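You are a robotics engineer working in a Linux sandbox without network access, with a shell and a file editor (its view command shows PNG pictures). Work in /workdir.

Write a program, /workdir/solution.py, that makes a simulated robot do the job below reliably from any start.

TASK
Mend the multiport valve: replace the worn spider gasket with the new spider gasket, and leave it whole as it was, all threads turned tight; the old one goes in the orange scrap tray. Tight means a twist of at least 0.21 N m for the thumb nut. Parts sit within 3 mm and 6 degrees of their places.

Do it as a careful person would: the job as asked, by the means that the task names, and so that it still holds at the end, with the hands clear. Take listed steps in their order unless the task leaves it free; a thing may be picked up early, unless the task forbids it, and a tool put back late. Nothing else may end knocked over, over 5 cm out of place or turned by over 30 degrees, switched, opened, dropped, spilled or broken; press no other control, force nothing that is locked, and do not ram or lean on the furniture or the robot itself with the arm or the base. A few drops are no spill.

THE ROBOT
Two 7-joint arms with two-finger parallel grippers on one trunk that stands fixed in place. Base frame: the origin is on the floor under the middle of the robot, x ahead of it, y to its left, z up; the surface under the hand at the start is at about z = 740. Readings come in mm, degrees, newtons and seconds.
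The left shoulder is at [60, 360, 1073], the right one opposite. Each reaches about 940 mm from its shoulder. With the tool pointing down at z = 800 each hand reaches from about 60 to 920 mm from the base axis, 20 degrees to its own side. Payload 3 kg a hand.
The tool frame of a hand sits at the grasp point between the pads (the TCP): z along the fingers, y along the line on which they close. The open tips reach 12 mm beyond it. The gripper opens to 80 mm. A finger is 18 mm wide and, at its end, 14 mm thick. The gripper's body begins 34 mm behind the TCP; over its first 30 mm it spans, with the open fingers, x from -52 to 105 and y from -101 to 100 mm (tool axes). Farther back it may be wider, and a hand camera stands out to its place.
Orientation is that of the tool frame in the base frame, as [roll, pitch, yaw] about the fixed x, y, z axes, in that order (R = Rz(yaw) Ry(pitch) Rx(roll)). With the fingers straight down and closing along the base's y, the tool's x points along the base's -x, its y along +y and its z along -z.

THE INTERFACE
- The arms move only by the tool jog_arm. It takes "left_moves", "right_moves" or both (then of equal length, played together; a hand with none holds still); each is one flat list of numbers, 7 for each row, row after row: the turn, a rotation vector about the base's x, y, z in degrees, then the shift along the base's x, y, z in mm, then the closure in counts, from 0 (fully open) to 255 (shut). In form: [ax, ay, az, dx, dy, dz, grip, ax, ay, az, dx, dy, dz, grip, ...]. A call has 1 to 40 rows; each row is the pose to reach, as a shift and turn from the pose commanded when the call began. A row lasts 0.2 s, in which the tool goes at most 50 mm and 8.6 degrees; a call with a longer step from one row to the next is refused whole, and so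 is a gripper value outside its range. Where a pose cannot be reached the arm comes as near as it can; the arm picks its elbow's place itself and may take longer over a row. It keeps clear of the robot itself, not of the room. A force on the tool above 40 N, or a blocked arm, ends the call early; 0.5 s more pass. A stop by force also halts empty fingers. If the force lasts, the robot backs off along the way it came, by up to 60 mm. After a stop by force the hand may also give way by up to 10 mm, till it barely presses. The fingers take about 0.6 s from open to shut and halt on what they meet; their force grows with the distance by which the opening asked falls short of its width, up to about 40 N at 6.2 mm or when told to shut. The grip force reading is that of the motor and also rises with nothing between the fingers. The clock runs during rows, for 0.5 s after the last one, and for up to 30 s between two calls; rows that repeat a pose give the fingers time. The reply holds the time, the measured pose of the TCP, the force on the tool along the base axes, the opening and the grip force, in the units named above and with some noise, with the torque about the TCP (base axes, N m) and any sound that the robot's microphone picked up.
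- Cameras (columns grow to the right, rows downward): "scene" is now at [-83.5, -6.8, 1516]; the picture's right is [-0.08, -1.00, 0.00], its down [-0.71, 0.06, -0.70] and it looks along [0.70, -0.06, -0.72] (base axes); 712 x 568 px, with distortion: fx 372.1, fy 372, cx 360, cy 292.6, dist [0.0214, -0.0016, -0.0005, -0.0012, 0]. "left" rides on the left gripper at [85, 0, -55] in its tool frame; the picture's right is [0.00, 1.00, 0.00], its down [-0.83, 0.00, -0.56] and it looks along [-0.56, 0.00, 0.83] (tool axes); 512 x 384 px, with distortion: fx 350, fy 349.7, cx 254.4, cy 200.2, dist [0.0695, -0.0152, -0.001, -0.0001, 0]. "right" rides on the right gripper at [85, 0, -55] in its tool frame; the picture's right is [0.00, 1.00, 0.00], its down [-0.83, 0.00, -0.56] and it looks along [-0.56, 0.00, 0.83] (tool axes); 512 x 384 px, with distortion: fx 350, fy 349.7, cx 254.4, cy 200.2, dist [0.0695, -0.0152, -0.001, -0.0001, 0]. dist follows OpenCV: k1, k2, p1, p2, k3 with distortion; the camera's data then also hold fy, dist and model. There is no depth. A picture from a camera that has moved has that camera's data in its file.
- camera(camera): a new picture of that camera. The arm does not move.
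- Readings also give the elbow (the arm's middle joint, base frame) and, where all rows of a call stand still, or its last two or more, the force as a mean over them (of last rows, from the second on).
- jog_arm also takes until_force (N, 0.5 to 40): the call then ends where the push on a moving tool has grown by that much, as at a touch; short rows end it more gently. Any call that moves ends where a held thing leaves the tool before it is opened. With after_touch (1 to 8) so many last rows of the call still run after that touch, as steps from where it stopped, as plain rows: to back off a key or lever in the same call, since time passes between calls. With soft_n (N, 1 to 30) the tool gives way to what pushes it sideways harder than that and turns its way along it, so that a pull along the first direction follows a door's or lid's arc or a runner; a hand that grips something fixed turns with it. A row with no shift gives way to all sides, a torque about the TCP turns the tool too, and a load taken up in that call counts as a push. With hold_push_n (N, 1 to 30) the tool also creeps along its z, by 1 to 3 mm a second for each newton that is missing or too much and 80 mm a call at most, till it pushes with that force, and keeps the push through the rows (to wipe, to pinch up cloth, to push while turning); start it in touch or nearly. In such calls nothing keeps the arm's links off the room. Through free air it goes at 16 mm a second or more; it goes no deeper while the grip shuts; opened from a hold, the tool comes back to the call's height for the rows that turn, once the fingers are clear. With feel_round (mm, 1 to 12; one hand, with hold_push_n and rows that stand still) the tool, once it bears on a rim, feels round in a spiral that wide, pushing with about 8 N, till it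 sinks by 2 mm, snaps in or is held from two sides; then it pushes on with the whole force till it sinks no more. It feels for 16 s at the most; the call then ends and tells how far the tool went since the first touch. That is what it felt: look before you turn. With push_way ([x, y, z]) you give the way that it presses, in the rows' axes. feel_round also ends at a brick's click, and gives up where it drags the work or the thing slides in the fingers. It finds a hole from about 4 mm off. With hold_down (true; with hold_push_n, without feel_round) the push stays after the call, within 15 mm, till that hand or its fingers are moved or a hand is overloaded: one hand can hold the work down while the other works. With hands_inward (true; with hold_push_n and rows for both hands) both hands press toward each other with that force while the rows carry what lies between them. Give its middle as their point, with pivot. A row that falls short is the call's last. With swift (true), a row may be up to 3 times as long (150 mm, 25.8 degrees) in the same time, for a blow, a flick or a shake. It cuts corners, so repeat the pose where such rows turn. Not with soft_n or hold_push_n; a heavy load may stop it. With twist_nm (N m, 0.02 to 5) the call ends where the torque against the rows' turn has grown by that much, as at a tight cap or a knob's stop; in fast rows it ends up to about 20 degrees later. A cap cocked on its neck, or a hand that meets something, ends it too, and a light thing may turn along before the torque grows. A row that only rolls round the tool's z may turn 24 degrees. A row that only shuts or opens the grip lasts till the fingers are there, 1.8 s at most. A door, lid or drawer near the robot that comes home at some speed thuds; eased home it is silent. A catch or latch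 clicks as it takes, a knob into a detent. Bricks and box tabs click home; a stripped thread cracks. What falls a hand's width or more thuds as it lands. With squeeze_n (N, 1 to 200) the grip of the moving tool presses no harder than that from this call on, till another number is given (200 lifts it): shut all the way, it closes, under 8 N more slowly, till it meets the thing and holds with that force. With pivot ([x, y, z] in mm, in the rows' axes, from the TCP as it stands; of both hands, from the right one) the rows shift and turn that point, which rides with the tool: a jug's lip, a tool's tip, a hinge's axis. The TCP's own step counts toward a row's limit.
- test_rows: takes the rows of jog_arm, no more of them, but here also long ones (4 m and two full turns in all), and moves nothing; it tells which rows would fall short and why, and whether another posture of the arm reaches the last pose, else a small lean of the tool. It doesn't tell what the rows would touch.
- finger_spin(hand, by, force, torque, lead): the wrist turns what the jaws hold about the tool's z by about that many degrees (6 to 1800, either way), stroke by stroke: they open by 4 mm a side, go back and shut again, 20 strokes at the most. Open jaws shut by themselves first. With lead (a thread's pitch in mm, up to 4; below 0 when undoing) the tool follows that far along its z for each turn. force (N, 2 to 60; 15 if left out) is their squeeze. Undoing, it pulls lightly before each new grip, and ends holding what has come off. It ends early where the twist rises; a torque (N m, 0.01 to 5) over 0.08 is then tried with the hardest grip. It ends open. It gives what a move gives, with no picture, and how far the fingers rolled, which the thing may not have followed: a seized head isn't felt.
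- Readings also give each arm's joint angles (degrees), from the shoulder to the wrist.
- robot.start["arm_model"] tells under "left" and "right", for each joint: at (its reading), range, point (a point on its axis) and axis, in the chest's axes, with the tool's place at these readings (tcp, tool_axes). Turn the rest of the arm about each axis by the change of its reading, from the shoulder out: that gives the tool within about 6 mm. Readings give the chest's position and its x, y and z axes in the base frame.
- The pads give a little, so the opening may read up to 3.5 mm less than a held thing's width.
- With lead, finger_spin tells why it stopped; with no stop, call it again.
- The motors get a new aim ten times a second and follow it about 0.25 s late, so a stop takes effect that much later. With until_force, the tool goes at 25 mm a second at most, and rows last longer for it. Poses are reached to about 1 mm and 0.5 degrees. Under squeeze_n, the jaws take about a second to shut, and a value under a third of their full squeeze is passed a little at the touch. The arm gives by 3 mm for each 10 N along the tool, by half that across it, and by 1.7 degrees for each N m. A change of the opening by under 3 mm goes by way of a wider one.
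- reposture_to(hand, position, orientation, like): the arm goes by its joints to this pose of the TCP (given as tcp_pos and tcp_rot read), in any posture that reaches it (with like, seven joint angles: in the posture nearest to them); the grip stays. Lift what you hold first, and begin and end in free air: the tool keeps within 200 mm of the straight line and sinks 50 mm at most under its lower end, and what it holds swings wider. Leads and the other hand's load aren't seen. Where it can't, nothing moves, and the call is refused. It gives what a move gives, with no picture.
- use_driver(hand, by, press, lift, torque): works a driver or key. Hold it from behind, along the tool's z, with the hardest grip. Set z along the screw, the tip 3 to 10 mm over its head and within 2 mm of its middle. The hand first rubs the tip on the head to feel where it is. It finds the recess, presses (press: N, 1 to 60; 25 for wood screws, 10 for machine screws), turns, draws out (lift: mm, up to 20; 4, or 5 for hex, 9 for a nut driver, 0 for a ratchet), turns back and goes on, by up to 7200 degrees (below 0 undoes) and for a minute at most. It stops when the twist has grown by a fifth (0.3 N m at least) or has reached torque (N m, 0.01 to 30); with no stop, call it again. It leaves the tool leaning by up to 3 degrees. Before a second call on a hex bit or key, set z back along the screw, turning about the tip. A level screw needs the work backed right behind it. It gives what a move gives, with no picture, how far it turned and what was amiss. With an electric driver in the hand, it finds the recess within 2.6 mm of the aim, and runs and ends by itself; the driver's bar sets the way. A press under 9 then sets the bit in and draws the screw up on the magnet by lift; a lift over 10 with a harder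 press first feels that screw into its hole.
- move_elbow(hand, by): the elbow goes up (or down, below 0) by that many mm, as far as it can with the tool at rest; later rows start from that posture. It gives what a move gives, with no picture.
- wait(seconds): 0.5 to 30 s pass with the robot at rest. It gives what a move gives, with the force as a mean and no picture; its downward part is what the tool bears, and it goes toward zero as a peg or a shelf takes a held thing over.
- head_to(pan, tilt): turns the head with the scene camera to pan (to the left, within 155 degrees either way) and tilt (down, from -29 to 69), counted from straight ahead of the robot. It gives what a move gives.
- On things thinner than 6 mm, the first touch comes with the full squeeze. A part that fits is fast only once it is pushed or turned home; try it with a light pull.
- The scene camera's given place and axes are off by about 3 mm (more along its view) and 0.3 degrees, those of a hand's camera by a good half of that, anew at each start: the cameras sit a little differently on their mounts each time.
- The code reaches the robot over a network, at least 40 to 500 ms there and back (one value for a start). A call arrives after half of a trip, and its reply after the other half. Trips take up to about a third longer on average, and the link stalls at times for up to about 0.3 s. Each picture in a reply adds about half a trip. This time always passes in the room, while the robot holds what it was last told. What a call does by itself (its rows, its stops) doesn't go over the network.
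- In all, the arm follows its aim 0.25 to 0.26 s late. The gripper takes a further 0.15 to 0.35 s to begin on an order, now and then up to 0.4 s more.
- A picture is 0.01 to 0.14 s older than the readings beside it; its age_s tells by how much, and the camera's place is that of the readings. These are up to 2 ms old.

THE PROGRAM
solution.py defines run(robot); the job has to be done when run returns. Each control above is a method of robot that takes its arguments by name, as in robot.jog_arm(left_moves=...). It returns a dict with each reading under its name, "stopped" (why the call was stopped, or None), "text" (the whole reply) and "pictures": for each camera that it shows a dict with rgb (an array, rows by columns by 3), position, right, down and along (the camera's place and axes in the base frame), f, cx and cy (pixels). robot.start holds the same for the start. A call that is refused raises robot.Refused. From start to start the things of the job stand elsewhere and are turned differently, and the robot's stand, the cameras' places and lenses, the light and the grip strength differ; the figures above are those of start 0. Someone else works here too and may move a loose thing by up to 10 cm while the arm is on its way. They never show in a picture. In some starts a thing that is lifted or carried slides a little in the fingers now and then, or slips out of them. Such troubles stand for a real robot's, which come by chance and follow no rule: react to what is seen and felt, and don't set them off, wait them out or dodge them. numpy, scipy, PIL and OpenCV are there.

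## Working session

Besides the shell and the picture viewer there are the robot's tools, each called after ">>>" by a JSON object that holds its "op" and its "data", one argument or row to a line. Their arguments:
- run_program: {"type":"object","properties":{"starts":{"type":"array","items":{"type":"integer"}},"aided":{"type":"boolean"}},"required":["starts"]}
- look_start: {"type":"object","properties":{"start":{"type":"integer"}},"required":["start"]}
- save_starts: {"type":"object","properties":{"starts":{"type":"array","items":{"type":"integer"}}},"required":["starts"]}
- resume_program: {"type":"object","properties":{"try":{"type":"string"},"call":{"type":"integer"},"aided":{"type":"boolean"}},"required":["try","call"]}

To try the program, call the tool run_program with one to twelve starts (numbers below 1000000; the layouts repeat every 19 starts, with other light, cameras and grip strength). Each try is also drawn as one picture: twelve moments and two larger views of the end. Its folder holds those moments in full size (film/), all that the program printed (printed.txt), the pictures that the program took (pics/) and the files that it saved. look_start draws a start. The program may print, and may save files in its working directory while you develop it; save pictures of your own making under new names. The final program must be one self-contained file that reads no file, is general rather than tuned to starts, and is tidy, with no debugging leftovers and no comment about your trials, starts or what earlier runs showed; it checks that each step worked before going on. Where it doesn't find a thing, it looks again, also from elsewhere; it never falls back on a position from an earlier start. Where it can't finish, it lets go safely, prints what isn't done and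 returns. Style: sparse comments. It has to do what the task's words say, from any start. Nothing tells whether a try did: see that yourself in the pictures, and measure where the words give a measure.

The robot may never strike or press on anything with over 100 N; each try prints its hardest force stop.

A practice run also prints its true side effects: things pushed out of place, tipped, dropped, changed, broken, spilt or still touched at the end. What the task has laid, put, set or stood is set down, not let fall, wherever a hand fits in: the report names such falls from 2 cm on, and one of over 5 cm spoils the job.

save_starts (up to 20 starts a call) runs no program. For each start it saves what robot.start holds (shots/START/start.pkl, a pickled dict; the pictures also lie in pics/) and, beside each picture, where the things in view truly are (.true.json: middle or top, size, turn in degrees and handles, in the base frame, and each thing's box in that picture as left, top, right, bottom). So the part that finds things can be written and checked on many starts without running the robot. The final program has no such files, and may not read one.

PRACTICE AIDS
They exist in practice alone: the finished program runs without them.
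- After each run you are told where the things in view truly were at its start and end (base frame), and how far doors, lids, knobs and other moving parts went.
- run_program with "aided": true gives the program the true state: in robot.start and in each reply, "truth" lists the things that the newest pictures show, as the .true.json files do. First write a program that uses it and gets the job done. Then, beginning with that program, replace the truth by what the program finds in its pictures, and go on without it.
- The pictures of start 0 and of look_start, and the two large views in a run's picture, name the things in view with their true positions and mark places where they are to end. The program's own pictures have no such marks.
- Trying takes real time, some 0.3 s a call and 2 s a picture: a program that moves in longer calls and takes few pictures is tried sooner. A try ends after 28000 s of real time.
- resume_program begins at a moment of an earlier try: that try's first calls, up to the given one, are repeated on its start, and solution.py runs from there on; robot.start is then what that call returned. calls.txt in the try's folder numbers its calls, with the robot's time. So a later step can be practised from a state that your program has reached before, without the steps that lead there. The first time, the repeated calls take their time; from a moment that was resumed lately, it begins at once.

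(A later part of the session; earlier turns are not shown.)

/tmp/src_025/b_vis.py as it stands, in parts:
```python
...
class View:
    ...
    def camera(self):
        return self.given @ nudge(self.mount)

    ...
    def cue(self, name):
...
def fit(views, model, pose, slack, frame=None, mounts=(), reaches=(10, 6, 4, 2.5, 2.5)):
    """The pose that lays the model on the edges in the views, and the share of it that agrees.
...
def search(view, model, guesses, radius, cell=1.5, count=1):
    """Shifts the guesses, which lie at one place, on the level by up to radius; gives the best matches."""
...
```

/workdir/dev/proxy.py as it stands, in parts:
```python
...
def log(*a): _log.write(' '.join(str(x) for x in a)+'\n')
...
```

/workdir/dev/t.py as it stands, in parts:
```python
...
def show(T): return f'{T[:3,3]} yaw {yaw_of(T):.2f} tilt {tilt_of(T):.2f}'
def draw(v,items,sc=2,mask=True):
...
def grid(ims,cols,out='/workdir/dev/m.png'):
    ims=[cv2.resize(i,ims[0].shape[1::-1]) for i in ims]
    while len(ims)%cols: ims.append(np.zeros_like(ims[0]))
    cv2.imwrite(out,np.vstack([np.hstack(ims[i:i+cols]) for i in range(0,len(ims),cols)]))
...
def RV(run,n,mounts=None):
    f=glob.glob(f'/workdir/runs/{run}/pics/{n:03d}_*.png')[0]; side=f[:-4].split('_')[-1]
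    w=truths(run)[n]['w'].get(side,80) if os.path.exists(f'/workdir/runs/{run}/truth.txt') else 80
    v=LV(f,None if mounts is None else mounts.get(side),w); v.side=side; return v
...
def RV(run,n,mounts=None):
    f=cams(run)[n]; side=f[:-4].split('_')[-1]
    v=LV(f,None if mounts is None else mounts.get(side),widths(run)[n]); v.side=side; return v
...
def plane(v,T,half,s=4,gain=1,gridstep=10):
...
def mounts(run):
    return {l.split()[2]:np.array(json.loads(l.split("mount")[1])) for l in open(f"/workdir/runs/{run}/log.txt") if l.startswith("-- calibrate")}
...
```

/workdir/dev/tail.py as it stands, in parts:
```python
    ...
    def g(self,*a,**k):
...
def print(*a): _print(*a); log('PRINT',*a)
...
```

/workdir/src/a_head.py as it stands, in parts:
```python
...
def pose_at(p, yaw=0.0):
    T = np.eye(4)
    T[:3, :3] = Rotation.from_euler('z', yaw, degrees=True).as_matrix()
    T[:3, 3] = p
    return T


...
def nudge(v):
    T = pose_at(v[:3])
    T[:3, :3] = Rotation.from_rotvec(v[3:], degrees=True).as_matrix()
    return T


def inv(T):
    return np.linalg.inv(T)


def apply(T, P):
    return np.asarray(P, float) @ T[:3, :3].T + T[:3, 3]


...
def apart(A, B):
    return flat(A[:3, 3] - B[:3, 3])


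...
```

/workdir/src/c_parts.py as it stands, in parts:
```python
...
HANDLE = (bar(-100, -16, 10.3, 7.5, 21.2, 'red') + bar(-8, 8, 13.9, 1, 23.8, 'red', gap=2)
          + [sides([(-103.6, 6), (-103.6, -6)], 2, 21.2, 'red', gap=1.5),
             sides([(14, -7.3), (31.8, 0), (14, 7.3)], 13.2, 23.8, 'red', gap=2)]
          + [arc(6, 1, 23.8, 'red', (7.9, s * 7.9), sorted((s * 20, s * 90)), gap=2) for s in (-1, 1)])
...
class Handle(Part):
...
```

```bash
cd /workdir; grep -n "missed the rotor" -B16 -A6 runs/027_start131/log.txt | cut -c1-200 | head -70; echo ......; grep -n "missed the rotor" -B16 -A6 runs/027_start126/log.txt | cut -c1-200 | head -40; grep -n "40 N\|force on\|above" runs/027_start126/log.txt | cut -c1-200
```

```text
170-#122 420.6 jog left_mo=2 p[619.1 249.2 812.8] r[-179.9 0.1 -180.0] F[0.1 -0.1 -1.2] Mz-0.01 w44.0 g36.4 j7 38.0
171-#123 421.7 jog left_mo=2 p[619.2 249.3 812.7] r[179.6 0.1 180.0] F[0.1 -0.1 -2.0] Mz-0.02 w44.0 g37.1 j7 38.4
172-#124 424.8 jog left_mo=14,until_f=3.5 p[621.2 250.1 783.3] r[180.0 0.2 179.9] F[-0.2 -0.1 -0.2] Mz0.03 w44.0 g36.8 j7 39.7
173-     >> stopped in row 12 (left hand): the force on the tool changed by as much as was asked; the commanded pose now lies on the row's line, as far along as the tool got
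174-#125 426.4 jog left_mo=2 p[621.2 250.1 783.5] r[179.9 0.1 180.0] F[-0.7 0.6 0.6] Mz0.0 w62.6 g0.1 j7 39.7
175-#126 427.8 jog left_mo=3 p[620.5 250.4 808.5] r[179.9 0.1 180.0] F[0.5 0.5 0.6] Mz0.0 w62.6 g0.1 j7 37.9
176-== CHECKPOINT 5 call 126
177-== take_off rotor
178-#127 432.6 jog left_mo=20 p[680.3 39.6 912.2] r[179.9 -0.1 90.1] F[-0.8 0.6 0.3] Mz0.01 w33.7 g0.0 j7 -38.2
179-#128 433.8 jog left_mo=2 p[681.3 39.8 913.2] r[179.9 -0.1 90.1] F[0.6 -0.3 -0.2] Mz-0.02 w33.7 g0.1 j7 -38.3
180-#129 435.0 jog left_mo=2 p[680.2 38.7 914.0] r[179.9 -0.1 90.1] F[0.3 -0.3 -1.2] Mz0.0 w33.7 g0.0 j7 -38.2
181-#130 437.2 jog left_mo=7,until_f=5 p[679.6 39.1 887.9] r[-180.0 -0.1 90.1] F[-0.2 0.5 -1.0] Mz-0.01 w33.7 g0.1 j7 -37.7
182--- reach_for rotor [680.59  39.73 807.5 ] yaw -0.0 tilt 0.0 q [0.93 0.93] 
183--- vacancy rotor [680.6  649.73 740.5 ] yaw -0.0 tilt 0.0
184-== take rotor
185-#131 438.8 jog left_mo=2 p[679.4 39.1 890.3] r[179.9 0.0 89.6] F[-2.7 1.1 4.3] Mz0.0 w7.5 g36.6 j7 -38.1
186:!! MISHAP in take the fingers have missed the rotor
187:PRINT Trouble: the fingers have missed the rotor.
188-== free_hand
189-#132 440.4 jog left_mo=2 p[679.3 39.3 887.6] r[179.9 0.0 89.6] F[0.2 0.1 -0.3] Mz-0.03 w21.9 g0.0 j7 -38.1
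190-#133 441.7 jog left_mo=3 p[679.5 37.9 916.9] r[179.9 0.0 89.6] F[0.8 0.4 1.1] Mz0.0 w21.9 g0.0 j7 -38.9
191-== rescue rotor
192-== find rotor
193-#134 447.8 jog left_mo=26 p[664.3 46.0 1030.6] r[180.0 -30.0 -27.6] F[-0.5 0.5 -1.0] Mz-0.01 w79.7 g0.1 j7 -135.9
--
310--- found new gasket [681.24  40.87 800.11] yaw -0.3 tilt 0.6 axis [-0.01  0.    1.  ] 
311--- lies_at new gasket True [ 0.65  1.14 -0.39] yaw -0.3 tilt 0.6 q 0.29 
312-== CHECKPOINT 8 call 200
313-== put_on rotor
314-#201 636.9 jog right_m=17 p[311.7 -539.4 1015.9] r[179.9 0.0 180.0] F[0.4 0.0 -0.2] Mz-0.04 w80.0 g0.1 j7 -27.6
315-#202 640.0 jog left_mo=11 p[635.0 630.7 891.2] r[-180.0 0.3 -154.6] F[-0.9 -0.6 -0.8] Mz0.0 w80.0 g0.0 j7 16.4
316-#203 640.0 cam camera=left
317--- spot rotor [680.89 650.05 740.3 ] yaw -0.1 tilt 0.0 q [0.95 0.2  0.07 0.12]
318--- locate rotor [680.89 650.05 740.3 ] yaw -0.1 tilt 0.0 
319-#204 648.7 jog left_mo=19 p[679.2 647.4 845.4] r[-179.8 0.0 90.1] F[0.0 -0.2 0.7] Mz0.03 w33.5 g0.0 j7 -89.7
320-#205 648.7 cam camera=left
321-#206 650.4 jog left_mo=2 p[681.2 650.2 846.0] r[179.7 0.0 90.1] F[0.0 -0.1 -0.8] Mz-0.01 w33.5 g0.0 j7 -89.9
322-#207 652.5 jog left_mo=7,until_f=5 p[679.5 649.5 820.6] r[-179.8 0.0 90.1] F[0.1 0.1 0.1] Mz0.01 w33.5 g0.0 j7 -89.5
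323--- reach_for rotor [680.87 650.19 740.28] yaw -0.0 tilt 0.1 q [0.94 0.95] 
324-== take rotor
325-#208 654.1 jog left_mo=2 p[679.4 649.8 823.4] r[-179.9 0.0 90.1] F[-0.9 -0.4 5.7] Mz-0.01 w7.5 g36.6 j7 -89.5
326:!! MISHAP in take the fingers have missed the rotor
327:PRINT Trouble: the fingers have missed the rotor.
328-== free_hand
329-#209 655.5 jog left_mo=2 p[679.2 649.9 820.8] r[-179.8 0.3 90.1] F[0.8 -0.9 0.6] Mz0.0 w21.6 g0.1 j7 -89.8
330-#210 656.9 jog left_mo=3 p[678.7 650.4 850.3] r[-179.8 0.3 90.1] F[-0.2 0.3 -0.7] Mz-0.03 w21.6 g0.2 j7 -90.2
331-== rescue rotor
332-== find rotor
333-#211 662.1 jog left_mo=21 p[665.0 643.4 1029.1] r[-179.8 -29.9 25.0] F[0.1 -0.1 -0.7] Mz0.01 w79.8 g0.2 j7 -139.6
......
271--- lies_at rotor False [ -65.06 -652.38  -66.64] yaw 0.8 tilt 0.3 q 0.08 
272--- lies_at rotor True [ 0.   -0.    0.32] yaw -0.0 tilt 0.3 q 0.08 
273-== take_off rotor
274-#183 605.5 jog right_m=6 p[676.4 -690.0 890.2] r[179.9 0.2 151.8] F[0.1 -0.1 0.0] Mz0.0 w80.0 g0.2 j7 3.2
275-#184 605.5 cam camera=right
276--- spot rotor [ 715.61 -712.42  740.11] yaw 1.1 tilt 0.1 q [0.95 0.14 0.16 0.11]
277--- locate rotor [ 715.61 -712.42  740.11] yaw 1.1 tilt 0.1 
278-#185 612.4 jog right_m=12 p[714.8 -711.5 845.9] r[-179.9 0.1 91.2] F[0.5 -0.2 -0.3] Mz0.0 w34.5 g0.1 j7 58.5
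279-#186 612.4 cam camera=right
280-#187 613.8 jog right_m=2 p[714.6 -712.5 845.7] r[-179.9 0.1 91.2] F[0.5 0.7 0.0] Mz0.02 w34.5 g0.0 j7 58.4
281-#188 614.8 jog right_m=2 p[715.7 -712.7 846.9] r[-179.9 0.1 91.2] F[-0.4 0.9 -0.2] Mz-0.01 w34.5 g0.0 j7 58.5
282-#189 616.9 jog right_m=7,until_f=5 p[715.9 -711.4 820.7] r[-179.9 0.1 91.2] F[0.2 -0.3 0.5] Mz-0.02 w34.5 g0.1 j7 58.5
283--- reach_for rotor [ 715.57 -712.33  740.3 ] yaw 1.2 tilt 0.1 q [0.89 0.92] 
284--- vacancy rotor [ 759.3  -709.64  740.3 ] yaw 0.1 tilt 0.0
285-== take rotor
286-#190 618.4 jog right_m=2 p[716.2 -711.8 823.2] r[179.5 0.2 91.2] F[-2.6 1.0 6.0] Mz0.0 w7.7 g35.2 j7 58.3
287:!! MISHAP in take the fingers have missed the rotor
288:PRINT Trouble: the fingers have missed the rotor.
289-== free_hand
290-#191 619.6 jog right_m=2 p[716.3 -711.8 820.2] r[180.0 0.2 91.2] F[-0.4 -0.9 0.1] Mz-0.03 w21.5 g0.0 j7 58.5
291-#192 621.0 jog right_m=3 p[715.5 -711.8 851.0] r[180.0 0.2 91.2] F[0.3 0.1 -0.1] Mz0.02 w21.5 g0.1 j7 58.4
292-== rescue rotor
293-== find rotor
294-#193 629.7 jog right_m=40 p[694.9 -700.6 1013.7] r[179.6 -22.5 -28.2] F[-0.6 0.2 -0.7] Mz0.01 w80.0 g0.2 j7 -162.0
18:     >> stopped in row 13 (right hand): the force on the tool changed by as much as was asked; the commanded pose now lies on the row's line, as far along as the tool got
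52:     >> stopped in row 10 (right hand): the force on the tool changed by as much as was asked; the commanded pose now lies on the row's line, as far along as the tool got
106:     >> stopped in row 11 (right hand): the force on the tool changed by as much as was asked; the commanded pose now lies on the row's line, as far along as the tool got
141:     >> stopped in row 10 (left hand): the force on the tool changed by as much as was asked; the commanded pose now lies on the row's line, as far along as the tool got
174:     >> stopped in row 12 (right hand): the force on the tool changed by as much as was asked; the commanded pose now lies on the row's line, as far along as the tool got
194:     >> stopped in row 12 (right hand): the force on the tool changed by as much as was asked; the commanded pose now lies on the row's line, as far along as the tool got
252:     >> stopped in row 11 (right hand): the force on the tool changed by as much as was asked; the commanded pose now lies on the row's line, as far along as the tool got
333:     >> stopped in row 11 (right hand): the force on the tool changed by as much as was asked; the commanded pose now lies on the row's line, as far along as the tool got
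359:     >> stopped in row 10 (left hand): the force on the tool changed by as much as was asked; the commanded pose now lies on the row's line, as far along as the tool got
361:     >> stopped in row 2 (left hand): the force on the tool passed its limit at 40 N (the readings are from after the stop); the commanded pose is now the measured one
395:     >> stopped in row 16 (right hand): the force on the tool changed by as much as was asked; the commanded pose now lies on the row's line, as far along as the tool got
399:     >> stopped in row 3 (right hand): the force on the tool changed by as much as was asked; the commanded pose now lies on the row's line, as far along as the tool got
440:     >> stopped in row 16 (right hand): the force on the tool changed by as much as was asked; the commanded pose now lies on the row's line, as far along as the tool got
470:     >> stopped in row 29 (right hand): the force on the tool changed by as much as was asked; the commanded pose now lies on the row's line, as far along as the tool got
497:     >> stopped in row 6 (right hand): the force on the tool changed by as much as was asked; the commanded pose now lies on the row's line, as far along as the tool got
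588:     >> stopped in row 14 (left hand): the force on the tool changed by as much as was asked; the commanded pose now lies on the row's line, as far along as the tool got
627:     >> stopped in row 16 (left hand): the force on the tool changed by as much as was asked; the commanded pose now lies on the row's line, as far along as the tool got
676:     >> stopped in row 7 (left hand): the force on the tool changed by as much as was asked; the commanded pose now lies on the row's line, as far along as the tool got
729:     >> stopped in row 7 (right hand): the force on the tool changed by as much as was asked; the commanded pose now lies on the row's line, as far along as the tool got
822:     >> stopped in row 7 (right hand): the force on the tool changed by as much as was asked; the commanded pose now lies on the row's line, as far along as the tool got
826:     >> stopped in row 3 (right hand): the force on the tool changed by as much as was asked; the commanded pose now lies on the row's line, as far along as the tool got
```

```bash
cd /workdir; for s in 114 130 121 126; do echo "=== $s"; grep -n "rotor has slipped" -B14 runs/027_start$s/log.txt | grep -v "^.*PRINT" | cut -c1-210 | head -32; done
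```

```text
=== 114
274-#183 517.5 jog right_m=7 p[605.0 -314.2 891.9] r[-179.9 -0.1 -175.3] F[0.4 -0.5 0.1] Mz0.02 w79.9 g0.0 j7 6.3
275-#184 517.5 cam camera=right
276--- spot rotor [ 651.55 -312.64  739.67] yaw -0.0 tilt 0.2 q [0.95 0.35 0.37 0.2 ]
277--- locate rotor [ 651.55 -312.64  739.67] yaw -0.0 tilt 0.2 
278-#185 524.5 jog right_m=15 p[651.4 -312.3 846.6] r[179.9 -0.3 -90.2] F[0.2 1.0 -0.4] Mz-0.02 w34.6 g0.1 j7 -68.2
279-#186 524.5 cam camera=right
280-#187 525.6 jog right_m=2 p[651.4 -312.5 845.6] r[179.9 0.2 -89.7] F[0.4 0.1 -0.3] Mz0.0 w34.6 g0.0 j7 -69.1
281-#188 527.6 jog right_m=7,until_f=5 p[650.6 -313.7 818.7] r[-179.7 0.2 -89.7] F[0.0 0.1 -0.5] Mz0.02 w34.6 g0.1 j7 -67.5
282--- reach_for rotor [ 651.49 -312.61  739.8 ] yaw 0.0 tilt 0.2 q [0.95 0.95] 
283-== take rotor
284-#189 528.9 jog right_m=2 p[650.6 -313.8 818.7] r[-179.7 0.2 -89.7] F[0.2 -0.8 0.0] Mz-0.02 w17.1 g33.1 j7 -67.5
285-#190 530.3 jog right_m=4,until_f=15 p[650.6 -313.5 838.6] r[-179.7 0.2 -89.7] F[0.4 1.0 -1.9] Mz-0.03 w17.1 g33.2 j7 -68.7
286-== seat rotor
287-#191 534.7 jog right_m=19 p[680.3 -110.7 932.2] r[-179.7 0.0 -90.2] F[-0.6 0.2 -3.0] Mz-0.03 w7.3 g33.1 j7 -53.3
288:!! MISHAP in seat the rotor has slipped out
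--
317-== put_on rotor
318-#204 585.7 jog right_m=14 p[680.7 -111.6 912.3] r[-179.8 0.0 -90.1] F[0.2 -0.3 -0.1] Mz-0.01 w33.9 g0.0 j7 -50.9
319-#205 586.6 jog right_m=2 p[680.5 -110.7 913.3] r[-179.8 0.0 -90.1] F[1.7 0.0 0.2] Mz0.01 w33.9 g0.1 j7 -50.9
320-#206 588.6 jog right_m=7,until_f=5 p[681.4 -109.6 886.2] r[179.7 0.0 -90.1] F[0.1 -0.1 -0.7] Mz0.02 w33.9 g0.0 j7 -50.2
321--- reach_for rotor [ 681.05 -110.55  807.2 ] yaw -0.0 tilt 0.0 q [0.27 0.09] 
322-== take rotor
323-#207 590.3 jog right_m=2 p[681.3 -109.6 886.3] r[179.8 0.0 -90.1] F[-0.9 -0.1 -0.1] Mz0.01 w16.8 g32.7 j7 -50.2
324-#208 592.1 jog right_m=6,until_f=15 p[681.7 -110.3 915.7] r[179.7 0.0 -90.1] F[0.3 -0.1 -1.8] Mz0.01 w16.8 g32.9 j7 -51.3
325-== seat rotor
326-#209 593.2 jog right_m=3 p[682.5 -110.4 932.3] r[179.7 0.0 -90.1] F[-0.1 -0.2 -1.4] Mz-0.03 w16.8 g33.2 j7 -52.0
327-#210 593.2 cam camera=right
328--- regard rotor slide [-0.05 -0.43  0.02] [ 0.07 -0.04  0.17] q [0.88 0.84 0.89 0.88 0.89 0.86 0.89 0.84] 
329-#211 595.2 jog right_m=5,until_f=6 p[681.5 -110.0 914.9] r[179.7 0.0 -89.6] F[-0.4 0.6 -2.3] Mz-0.02 w7.4 g33.3 j7 -51.9
330-     >> stopped in row 5 (right hand): the force on the tool changed by as much as was asked; the commanded pose now lies on the row's line, as far along as the tool got
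331:!! MISHAP in seat the rotor has slipped out
=== 130
267-== put_on rotor
268-#177 591.9 jog right_m=14 p[650.3 -652.4 890.0] r[-179.9 -0.1 153.4] F[-0.8 -0.1 0.6] Mz0.04 w80.1 g0.2 j7 4.8
269-#178 591.9 cam camera=right
270--- spot rotor [ 688.59 -671.61  740.46] yaw -0.1 tilt 0.0 q [0.95 0.14 0.18 0.15]
271--- locate rotor [ 688.59 -671.61  740.46] yaw -0.1 tilt 0.0 
272-#179 600.6 jog right_m=19 p[688.5 -672.1 846.6] r[179.8 -0.2 -90.3] F[-0.5 -0.2 -0.1] Mz-0.01 w33.7 g0.2 j7 -101.3
273-#180 600.6 cam camera=right
274-#181 603.7 jog right_m=7,until_f=5 p[688.2 -671.3 819.8] r[-179.7 -0.2 -90.4] F[0.0 -1.0 -0.4] Mz-0.02 w33.7 g0.1 j7 -100.8
275--- reach_for rotor [ 688.48 -671.55  740.48] yaw -0.1 tilt 0.1 q [0.9  0.92] 
276-== take rotor
277-#182 605.4 jog right_m=2 p[688.2 -671.4 819.8] r[-179.7 -0.2 -90.4] F[0.1 0.5 -0.6] Mz-0.02 w16.8 g42.1 j7 -100.8
278-#183 607.1 jog right_m=4,until_f=15 p[688.3 -671.5 839.9] r[-179.7 -0.1 -90.4] F[-0.2 -0.5 -0.6] Mz0.01 w16.8 g42.1 j7 -101.2
279-== seat rotor
280-#184 615.0 jog right_m=35 p[729.5 -111.3 931.9] r[-179.8 0.3 -90.1] F[0.8 -0.1 -2.3] Mz0.06 w7.5 g42.0 j7 -55.0
281:!! MISHAP in seat the rotor has slipped out
=== 121
406-#258 748.1 cam camera=left
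407--- spot rotor [740.42 649.09 740.15] yaw 0.7 tilt 0.2 q [0.95 0.11 0.14 0.11]
408--- locate rotor [740.42 649.09 740.15] yaw 0.7 tilt 0.2 
409-#259 756.0 jog left_mo=19 p[739.5 648.9 847.1] r[179.9 0.0 90.5] F[-0.7 -0.2 -0.3] Mz0.02 w34.0 g0.1 j7 -92.5
410-#260 756.0 cam camera=left
411-#261 757.2 jog left_mo=2 p[739.7 648.9 846.3] r[179.9 0.0 90.5] F[0.4 -0.4 -0.1] Mz0.02 w34.0 g0.1 j7 -92.5
412-#262 759.2 jog left_mo=7,until_f=5 p[740.3 649.8 819.1] r[-179.7 0.1 90.8] F[-0.3 -0.6 -0.7] Mz0.02 w34.0 g0.0 j7 -91.7
413--- reach_for rotor [740.33 649.08 740.3 ] yaw 0.8 tilt 0.2 q [0.95 0.95] 
414-== take rotor
415-#263 760.6 jog left_mo=2 p[740.2 649.9 819.3] r[-179.7 0.0 90.9] F[0.6 0.9 -0.1] Mz-0.02 w16.9 g34.2 j7 -91.7
416-#264 761.9 jog left_mo=4,until_f=15 p[740.9 649.7 838.5] r[-179.7 0.0 90.8] F[-0.4 -0.4 -2.0] Mz-0.02 w16.9 g33.8 j7 -92.0
417-== seat rotor
418-#265 764.0 jog left_mo=36 p[740.1 575.6 870.1] r[-179.8 0.0 90.7] F[1.0 -0.8 0.7] Mz0.0 w0.0 g26.4 j7 -84.9
419-     >> stopped in row 8 (left hand): the held thing left the tool; the commanded pose is now the measured one
420:!! MISHAP in seat the rotor has slipped out
=== 126
196-#147 481.8 jog right_m=3 p[778.9 -549.7 809.6] r[179.9 0.0 -179.6] F[0.6 0.3 -1.1] Mz0.02 w62.2 g0.1 j7 -10.5
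197-== CHECKPOINT 5 call 147
198-== take_off rotor
199-#148 486.5 jog right_m=20 p[780.5 -60.4 914.6] r[-179.8 -0.1 -90.0] F[-0.4 0.3 -0.8] Mz0.0 w33.6 g0.1 j7 -57.9
200-#149 487.7 jog right_m=2 p[779.7 -59.3 913.5] r[179.8 -0.1 -89.5] F[-0.3 -0.3 -0.6] Mz-0.01 w33.6 g0.0 j7 -58.5
201-#150 489.8 jog right_m=7,until_f=5 p[777.0 -58.8 885.9] r[179.7 -0.1 -89.5] F[-0.1 0.3 0.0] Mz0.03 w33.6 g0.2 j7 -58.0
202--- reach_for rotor [779.3  -59.64 807.3 ] yaw 0.1 tilt 0.0 q [0.95 0.95] 
203--- vacancy rotor [ 759.3  -709.64  740.3 ] yaw 0.1 tilt 0.0
204-== take rotor
205-#151 491.2 jog right_m=2 p[778.0 -59.0 886.5] r[-179.6 -0.1 -89.5] F[2.4 -0.3 0.7] Mz0.0 w16.8 g35.2 j7 -57.7
206-#152 493.1 jog right_m=6,until_f=15 p[778.1 -59.3 916.5] r[-179.7 -0.1 -89.5] F[-0.5 0.0 -1.4] Mz-0.02 w16.8 g34.9 j7 -58.2
207-== set_down
208-#153 499.3 jog right_m=37 p[764.4 -515.5 891.4] r[-180.0 -0.1 -89.9] F[0.1 -0.6 1.0] Mz0.02 w0.1 g27.5 j7 -91.7
209-     >> stopped in row 28 (right hand): the held thing left the tool; the commanded pose is now the measured one
210:!! MISHAP in set_down the rotor has slipped out
```

```bash
cd /workdir; python3 - <<'E'
import re,glob
for f in sorted(glob.glob('runs/02[4-7]*/log.txt')):
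    L=open(f).read().split('\n')
    for i,l in enumerate(L):
        if l.startswith('== take rotor'):
            j=i-1
            while not L[j].startswith('-- reach_for'): j-=1
            z=float(re.findall(r'[-\d.]+',L[j].split('[')[1])[2])
            a=re.search(r'p\[(\S+) (\S+) (\S+)\] r\[(\S+) (\S+) (\S+)\]',L[j-1]); b=re.search(r'p\[(\S+) (\S+) (\S+)\].*F\[(.*?)\].* w(\S+) g(\S+)',L[i+1])
            if a and b: print(f.split('/')[1],'h %.1f -> %.1f'%(float(a[3])-z,float(b[3])-z),'pitch',a[5],'F',b[4],'w',b[5],'g',b[6])
E
```

```text
026_start2 h 78.5 -> 78.4 pitch 0.1 F -0.4 -0.4 0.6 w 16.7 g 39.5
026_start2 h 80.3 -> 82.9 pitch -0.1 F -1.3 0.8 4.1 w 7.8 g 40.2
026_start2 h 79.4 -> 80.0 pitch 0.0 F -1.2 0.5 -0.3 w 16.7 g 40.1
026_start22 h 79.2 -> 78.5 pitch 0.0 F -0.1 -0.4 0.3 w 16.9 g 42.2
026_start22 h 79.1 -> 79.1 pitch 0.0 F -0.1 0.5 -0.1 w 17.0 g 41.9
026_start24 h 79.3 -> 79.4 pitch 0.1 F 0.1 0.8 -0.7 w 16.6 g 42.8
026_start24 h 79.8 -> 79.7 pitch 0.0 F -0.8 -0.1 0.2 w 16.8 g 43.5
026_start24 h 78.7 -> 78.7 pitch -0.1 F 0.2 -0.3 0.2 w 16.6 g 42.7
026_start24 h 78.2 -> 78.4 pitch 0.4 F 0.1 -0.2 -0.4 w 16.8 g 43.1
027_start114 h 80.1 -> 80.3 pitch 0.1 F -0.1 0.9 0.3 w 17.0 g 32.9
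027_start114 h 78.9 -> 78.9 pitch 0.2 F 0.2 -0.8 0.0 w 17.1 g 33.1
027_start114 h 79.0 -> 79.1 pitch 0.0 F -0.9 -0.1 -0.1 w 16.8 g 32.7
027_start114 h 79.5 -> 79.7 pitch -0.2 F -0.9 -0.2 -0.5 w 17.1 g 33.0
027_start117 h 79.3 -> 79.6 pitch 0.0 F 1.0 1.1 0.6 w 16.8 g 32.3
027_start117 h 78.1 -> 78.2 pitch 0.1 F -0.3 0.5 0.7 w 16.9 g 31.3
027_start118 h 80.4 -> 80.5 pitch -0.3 F 0.4 1.1 0.3 w 17.0 g 38.2
027_start118 h 79.0 -> 79.2 pitch 0.0 F -0.8 -0.4 0.6 w 16.6 g 38.7
027_start121 h 78.9 -> 79.1 pitch -0.1 F -1.1 0.8 -0.5 w 16.9 g 34.1
027_start121 h 78.8 -> 79.0 pitch 0.1 F 0.6 0.9 -0.1 w 16.9 g 34.2
027_start121 h 78.1 -> 78.2 pitch 0.2 F -0.4 -0.5 0.0 w 16.8 g 34.1
027_start122 h 79.3 -> 79.3 pitch 0.3 F 0.5 -0.6 0.0 w 16.9 g 36.9
027_start122 h 79.9 -> 79.6 pitch -0.2 F 0.1 0.8 1.6 w 16.9 g 36.9
027_start124 h 79.1 -> 78.8 pitch -0.3 F 0.4 0.6 0.3 w 16.5 g 40.9
027_start124 h 79.4 -> 79.5 pitch 0.0 F 0.2 0.2 0.5 w 16.4 g 40.9
027_start125 h 79.0 -> 78.6 pitch -0.1 F 1.0 -0.5 -1.3 w 16.9 g 34.6
027_start125 h 78.6 -> 78.6 pitch 0.1 F -0.1 -1.0 -0.4 w 16.9 g 35.1
027_start126 h 78.6 -> 79.2 pitch -0.1 F 2.4 -0.3 0.7 w 16.8 g 35.2
027_start126 h 80.4 -> 82.9 pitch 0.1 F -2.6 1.0 6.0 w 7.7 g 35.2
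027_start126 h 77.1 -> 77.5 pitch 0.2 F 0.2 1.3 0.0 w 16.8 g 34.8
027_start126 h 78.0 -> 78.3 pitch 0.1 F 0.0 0.0 -0.1 w 16.9 g 35.0
027_start129 h 80.0 -> 79.9 pitch 0.0 F -0.9 0.6 0.2 w 17.1 g 31.7
027_start129 h 78.8 -> 79.6 pitch 0.3 F -1.0 -0.6 2.8 w 16.8 g 32.1
027_start130 h 79.4 -> 79.6 pitch 0.2 F -0.6 -0.6 -0.3 w 16.7 g 42.0
027_start130 h 79.3 -> 79.3 pitch -0.2 F 0.1 0.5 -0.6 w 16.8 g 42.1
027_start130 h 79.0 -> 79.0 pitch 0.3 F 1.0 -1.7 0.1 w 16.7 g 41.4
027_start131 h 80.4 -> 82.8 pitch -0.1 F -2.7 1.1 4.3 w 7.5 g 36.6
027_start131 h 78.0 -> 78.2 pitch -0.1 F -1.4 0.0 0.3 w 16.7 g 37.2
027_start131 h 80.3 -> 83.1 pitch 0.0 F -0.9 -0.4 5.7 w 7.5 g 36.6
027_start131 h 79.1 -> 79.2 pitch -0.3 F 0.5 0.6 -1.1 w 16.8 g 37.1
027_start132 h 78.8 -> 79.0 pitch 0.0 F 0.6 -0.2 0.3 w 16.8 g 35.8
027_start132 h 78.9 -> 78.9 pitch 0.0 F 0.8 -0.7 0.5 w 16.5 g 36.2
```

```bash
cd /workdir; cat > dev/w21.py <<'E'
exec(open('/workdir/dev/t.py').read())
run='027_start114'; M=mounts(run)
P=pose_at([651.5,-312.6,739.8])
ims=[]
v=RV(run,184,M); 
def vert(v,P,ang):
    T=P@pose_at([0,0,60],ang)@nudge([0,0,0,0,-90,0])
    return plane(v,T,35,10,gridstep=5)
for n in (184,186):
    v=RV(run,n,M); e=apply(inv(P),v.camera[:3,3]); print(e)
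    ims.append(cv2.resize(draw(v,[],mask=False),(933,700))[:,116:816]); ims.append(vert(v,P,np.degrees(np.arctan2(e[1],e[0]))+180))
v=RV(run,210,M); P=pose_at([682.5,-110.4,932.3-79.1]); e=apply(inv(P),v.camera[:3,3]); print(e)
ims.append(cv2.resize(draw(v,[],mask=False),(933,700))[:,116:816]); ims.append(vert(v,P,np.degrees(np.arctan2(e[1],e[0]))+180))
grid([ims[i] for i in (0,2,4,1,3,5)],3)
E
python3 dev/w21.py
```

```text
[-129.62   -7.9   208.58]
[  0.04 -84.35 163.58]
[  0.24 -84.75 134.98]
```

View /workdir/dev/m.png

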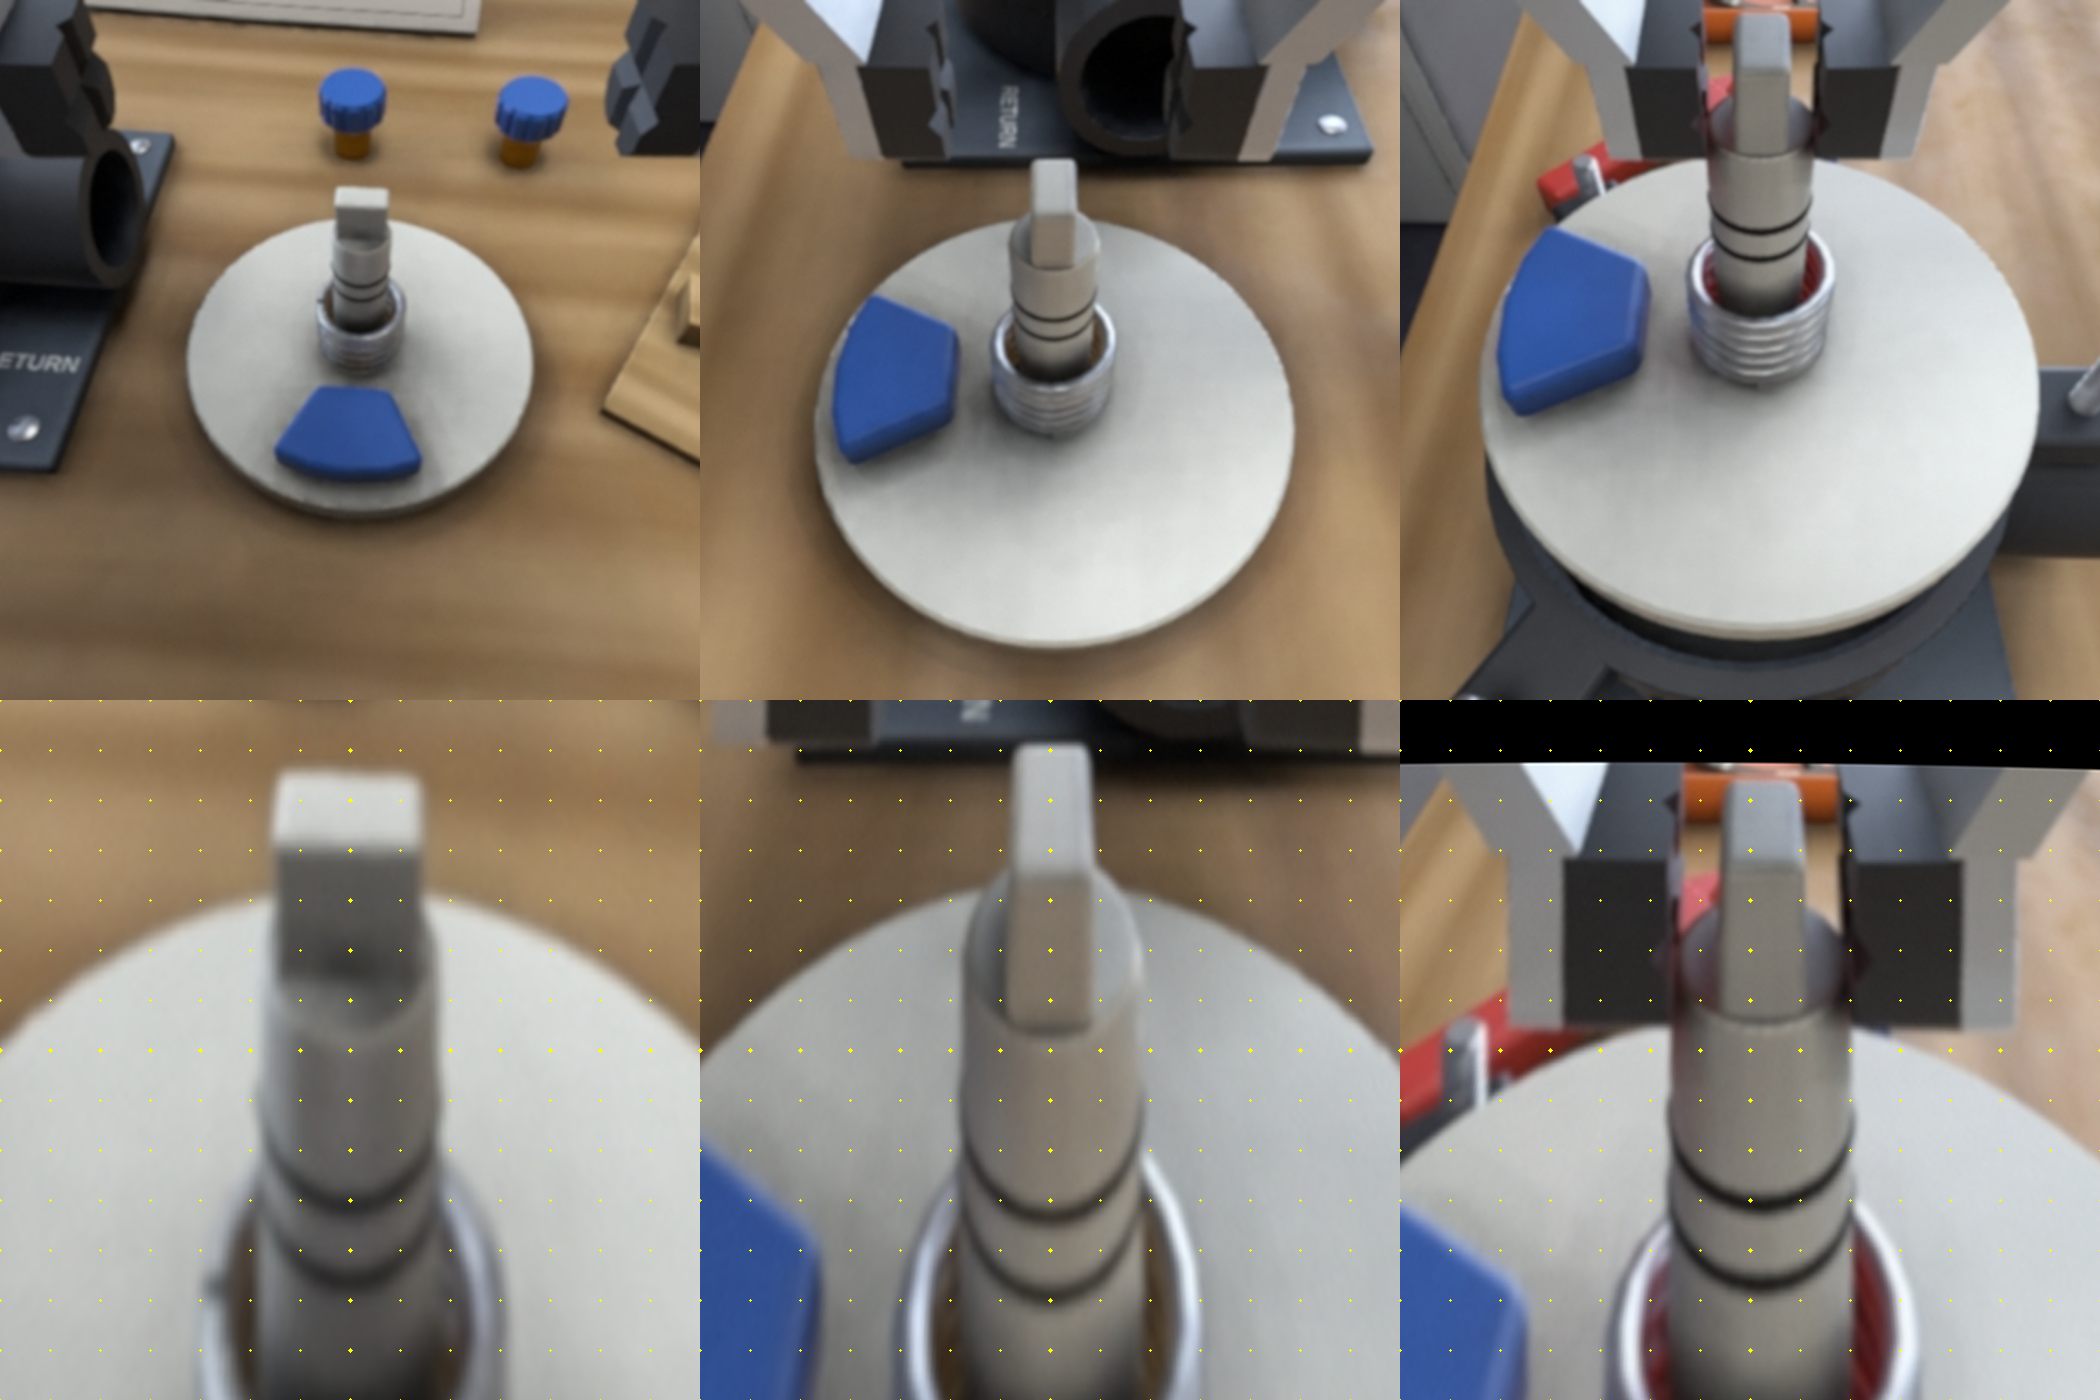

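```bash
cd /workdir; sed -n 345,372p runs/027_start126/log.txt | cut -c1-220; echo; grep -n "cannot get at the handle" -B8 -A32 runs/027_start130/log.txt | cut -c1-200; grep -n "vacancy" runs/027_start130/log.txt;  grep -n "nut 2 is no longer" -B8 runs/027_start131/log.txt | cut -c1-200;  grep -n "vacancy" runs/027_start131/log.txt
```

```text
#220 697.3 jog left_mo=2 p[753.5 -40.8 830.0] r[-180.0 11.6 144.4] F[-0.1 1.1 1.0] Mz0.0 w18.4 g0.2 j7 6.9
#221 699.0 jog left_mo=5,until_f=5 p[753.4 -41.0 812.5] r[-180.0 11.6 144.4] F[-0.5 -0.5 0.3] Mz0.0 w18.4 g0.1 j7 6.9
-- reach_for worn gasket [779.3  -59.64 800.3 ] yaw 144.1 tilt 0.0 q [0.38 0.16] 
== take worn gasket
#222 700.8 jog left_mo=2 p[753.4 -41.0 812.6] r[-180.0 11.6 144.4] F[-1.3 -0.7 -0.1] Mz-0.03 w6.0 g35.4 j7 7.0
#223 703.1 jog left_mo=8,until_f=15 p[753.6 -41.6 849.0] r[-180.0 11.6 144.4] F[0.4 0.0 -0.1] Mz-0.02 w6.0 g34.7 j7 7.6
== set_down
#224 709.5 jog left_mo=29 p[773.4 360.2 805.9] r[-180.0 11.6 144.4] F[-0.3 0.2 -0.9] Mz-0.02 w6.0 g35.4 j7 -22.4
#225 709.5 cam camera=left
-- regard worn gasket slide [ 0.11  0.42 -0.9 ] [-0.04  0.15 -0.42] q [0.77 0.76 0.77 0.77 0.76 0.09 0.76 0.77] 
#226 711.9 jog left_mo=6,until_f=6 p[775.0 359.2 785.2] r[179.7 11.9 143.8] F[-0.6 0.2 -0.8] Mz0.01 w6.0 g34.6 j7 -22.6
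#227 712.9 jog left_mo=2 p[772.8 359.5 785.3] r[-179.8 12.2 143.9] F[0.0 -0.3 0.2] Mz-0.03 w6.0 g34.7 j7 -22.9
#228 714.0 jog left_mo=2 p[774.2 359.8 784.9] r[-179.8 12.2 143.4] F[0.2 -0.1 -0.8] Mz0.04 w6.0 g34.7 j7 -23.6
#229 716.7 jog left_mo=14,until_f=3.5 p[775.1 361.1 758.0] r[-179.9 12.2 143.4] F[-0.2 -0.4 0.2] Mz0.01 w6.0 g34.9 j7 -23.7
     >> stopped in row 10 (left hand): the force on the tool changed by as much as was asked; the commanded pose now lies on the row's line, as far along as the tool got
#230 718.0 jog left_mo=2 p[774.6 360.9 758.2] r[-179.9 12.2 143.4] F[1.0 0.1 -0.4] Mz-0.01 w17.9 g0.1 j7 -23.7
     >> stopped in row 2 (left hand): the force on the tool passed its limit at 40 N (the readings are from after the stop); the commanded pose is now the measured one
#231 719.3 jog left_mo=3 p[774.4 361.4 780.6] r[-179.9 12.2 143.4] F[-0.1 -0.2 -0.2] Mz-0.04 w17.9 g0.2 j7 -23.9
#232 721.7 jog left_mo=9 p[754.3 342.2 890.4] r[-179.8 -0.2 178.6] F[-0.2 -0.1 0.4] Mz0.03 w79.6 g0.1 j7 10.5
#233 721.7 cam camera=left
-- spot scrap tray [799.13 340.84 739.65] yaw 0.1 tilt 0.2 q [0.75 0.54 0.38 0.28]
-- locate scrap tray [799.13 340.84 739.65] yaw 0.1 tilt 0.2 
#234 723.8 jog left_mo=3 p[755.9 343.9 894.5] r[-179.8 -0.2 178.6] F[0.2 0.0 0.0] Mz-0.03 w79.6 g0.0 j7 10.2
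#235 723.8 cam camera=left
-- spot worn gasket [800.02 341.4  744.95] yaw -0.7 tilt 0.3 q [0.81 0.22 0.23 0.18]
-- locate worn gasket [800.02 341.4  744.95] yaw -0.7 tilt 0.3 
== CHECKPOINT 7 call 235
== put_on new gasket

517--- lies_at thumb nut 1 True [-0.16  0.83 -6.76] yaw -0.0 tilt 1.4 q 0.92 
518--- lies_at thumb nut 1 True [-0.16  0.83 -6.76] yaw -0.0 tilt 1.4 q 0.92 
519-== CHECKPOINT 13 call 338
520-== put_on handle
521-#339 1096.9 jog right_m=12 p[723.5 35.8 889.9] r[180.0 0.1 -148.8] F[-0.5 0.6 1.0] Mz-0.02 w79.8 g0.2 j7 10.1
522-#340 1096.9 cam camera=right
523--- spot handle [761.93  57.8  740.07] yaw -47.2 tilt 0.1 q [0.94 0.26 0.4  0.58]
524--- locate handle [761.93  57.8  740.07] yaw -47.2 tilt 0.1 
525:!! MISHAP in choose_grip the hand cannot get at the handle
526:PRINT Trouble: the hand cannot get at the handle.
527-== free_hand
528-#341 1101.1 jog right_m=2 p[723.5 35.7 890.1] r[180.0 0.1 -148.8] F[0.5 0.4 -0.3] Mz-0.01 w79.8 g0.1 j7 10.1
529-#342 1102.6 jog right_m=3 p[723.8 35.1 920.0] r[180.0 0.1 -148.8] F[0.8 0.6 0.2] Mz0.0 w79.8 g0.0 j7 9.6
530-== rescue handle
531-== find handle
532-#343 1110.3 jog right_m=33 p[745.5 47.7 1029.9] r[179.6 -30.2 31.3] F[-0.1 -0.6 0.0] Mz-0.01 w79.8 g0.2 j7 -150.8
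533-#344 1110.3 cam camera=right
534--- sightings [736.  84. 749.] t1 q1.00; [736.  84. 752.] t1 q1.00; [736.  84. 748.] t2 q1.00; [736.  84. 753.] t8 q1.00; [736.  84. 751.] t1 q1.00;
535-#345 1134.0 jog right_m=35 p[708.1 67.1 867.3] r[179.9 0.1 -146.4] F[-0.7 0.1 -0.5] Mz0.04 w79.8 g0.0 j7 9.8
536-#346 1134.0 cam camera=right
537-   pair [736.79  83.98 752.83] tilt 0 q 0.91
538-   pair [736.79  83.98 752.84] tilt 0 q 0.91
539-   pair [736.79  83.98 752.83] tilt 0 q 0.91
540-   pair [736.79  83.96 752.85] tilt 1 q 0.91
541-   pair [736.79  83.98 752.83] tilt 0 q 0.91
542-   pair [736.8   83.96 752.87] tilt 1 q 0.91
543--- found handle [761.28  57.64 740.72] yaw -47.0 tilt 0.4 axis [0.01 0.   1.  ] 
544-#347 1137.1 jog right_m=6 p[680.3 223.8 865.4] r[-179.8 23.9 -136.5] F[-0.4 0.0 -0.4] Mz0.0 w79.8 g0.1 j7 14.6
545-#348 1137.1 cam camera=right
546--- spot worn gasket [749.56 287.78 744.78] yaw -0.1 tilt 0.1 q [0.91 0.22 0.21 0.23]
547-#349 1139.9 jog right_m=3 p[679.4 223.8 859.4] r[-179.8 23.9 -136.4] F[-0.2 0.5 1.1] Mz0.01 w79.8 g0.0 j7 14.7
548-#350 1139.9 cam camera=right
549--- spot scrap tray [750.87 290.44 739.45] yaw -0.1 tilt 0.4 q [0.81 0.66 0.46 0.75]
550--- lies_at handle False [  31.18  168.81 -136.97] yaw -46.8 tilt 0.4 q 0.75 
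551--- lies_at handle True [-0.   -0.    0.23] yaw 0.0 tilt 0.4 q 0.75 
552--- option right None
553-#351 1147.1 jog right_m=22 p[309.4 -540.0 1020.4] r[180.0 -0.1 -179.7] F[-0.5 0.2 0.7] Mz0.02 w79.8 g0.0 j7 -37.4
554-#352 test_rows every row is in reach
555--- option left (-22, (array([761.28,  57.64, 755.  ]), np.float64(-66.97286062808533), np.float64(7.016709298534876e-15)), np.float64(7.016709298534876e-15))
556-#353 1152.7 jog left_mo=21 p[760.1 57.2 786.8] r[179.8 0.0 113.3] F[0.5 0.3 -0.6] Mz-0.02 w53.3 g0.1 j7 -35.7
557-#354 1154.0 jog left_mo=2 p[761.7 57.3 786.3] r[-179.7 -0.2 113.3] F[0.2 0.1 0.3] Mz0.01 w53.3 g0.1 j7 -36.1
558-#355 1156.5 jog left_mo=8,until_f=5 p[761.4 57.8 754.8] r[179.8 0.0 113.3] F[0.1 0.7 -0.3] Mz-0.03 w53.3 g0.1 j7 -35.9
40:-- vacancy handle [689.59  68.92 740.5 ] yaw -45.2 tilt 0.0
61:-- vacancy thumb nut 1 [ 839.59 -301.08  740.5 ] yaw -0.2 tilt 0.0
94:-- vacancy thumb nut 2 [749.59 118.92 740.5 ] yaw 29.8 tilt 0.0
127:-- vacancy thumb nut 3 [ 629.59 -551.08  740.5 ] yaw -30.2 tilt 0.0
159:-- vacancy cover [ 669.59 -321.08  740.5 ] yaw -0.2 tilt 0.0
179:-- vacancy rotor [ 689.59 -671.08  740.5 ] yaw -0.2 tilt 0.0
470-== put_on thumb nut 2
471-#295 886.4 jog right_m=18 p[311.0 -539.7 1018.9] r[-180.0 0.2 -179.4] F[0.3 0.5 -1.1] Mz0.0 w79.9 g0.1 j7 -36.1
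472-#296 890.2 jog left_mo=15 p[756.4 264.4 888.6] r[179.8 0.2 172.7] F[0.1 -0.3 -0.1] Mz-0.02 w79.8 g0.1 j7 15.2
473-#297 890.2 cam camera=left
474--- spot thumb nut 2 [801.48 260.88 740.52] yaw -0.0 tilt 0.0 q [1.   0.97 0.22 0.2 ]
475--- locate thumb nut 2 [801.48 260.88 740.52] yaw -0.0 tilt 0.0 
476-#298 894.7 jog left_mo=15 p[800.2 259.8 798.9] r[179.8 0.2 90.1] F[-0.5 0.2 -0.5] Mz0.02 w40.8 g0.0 j7 -63.8
477-#299 894.7 cam camera=left
478:!! MISHAP in reach_for the thumb nut 2 is no longer where it was
479:PRINT Trouble: the thumb nut 2 is no longer where it was.
41:-- vacancy handle [820.6  309.73 740.5 ] yaw -0.0 tilt 0.0
61:-- vacancy thumb nut 1 [770.6  219.73 740.5 ] yaw -0.0 tilt 0.0
94:-- vacancy thumb nut 2 [800.6  259.73 740.5 ] yaw -90.0 tilt 0.0
128:-- vacancy thumb nut 3 [ 640.6  -140.27  740.5 ] yaw 60.0 tilt 0.0
161:-- vacancy cover [620.6  249.73 740.5 ] yaw -0.0 tilt 0.0
183:-- vacancy rotor [680.6  649.73 740.5 ] yaw -0.0 tilt 0.0
221:-- vacancy rotor [680.6  649.73 740.5 ] yaw -0.0 tilt 0.0
```

```bash
cd /workdir; cat > dev/w22.py <<'E'
exec(open('/workdir/dev/t.py').read())
run='027_start114'; M=mounts(run)
P=pose_at([652.78,121.03,740.13],44.9)
ims=[]
for n in (383,385,399):
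    v=RV(run,n,M); T,q=fit([v],HANDLE,P,Handle.slack); print(show(T),q,apart(T,P))
    ims.append(draw(v,[(HANDLE,T)]))
v=RV(run,385,M); c=v.cue('red'); ims.append(cv2.cvtColor(((c[::-1,::-1]-c.min())/(c.max()-c.min())*255).astype(np.uint8),cv2.COLOR_GRAY2BGR))
grid(ims,2)
E
python3 dev/w22.py
```

```text
[652.65 120.87 740.05] yaw 44.90 tilt 0.02 0.7211538461538461 0.2063063998774213
[650.44 118.77 740.15] yaw 44.90 tilt 0.06 0.7948717948717948 3.253539654290278
[650.42 118.76 740.18] yaw 44.96 tilt 0.02 0.7692307692307693 3.2705546346316763
```

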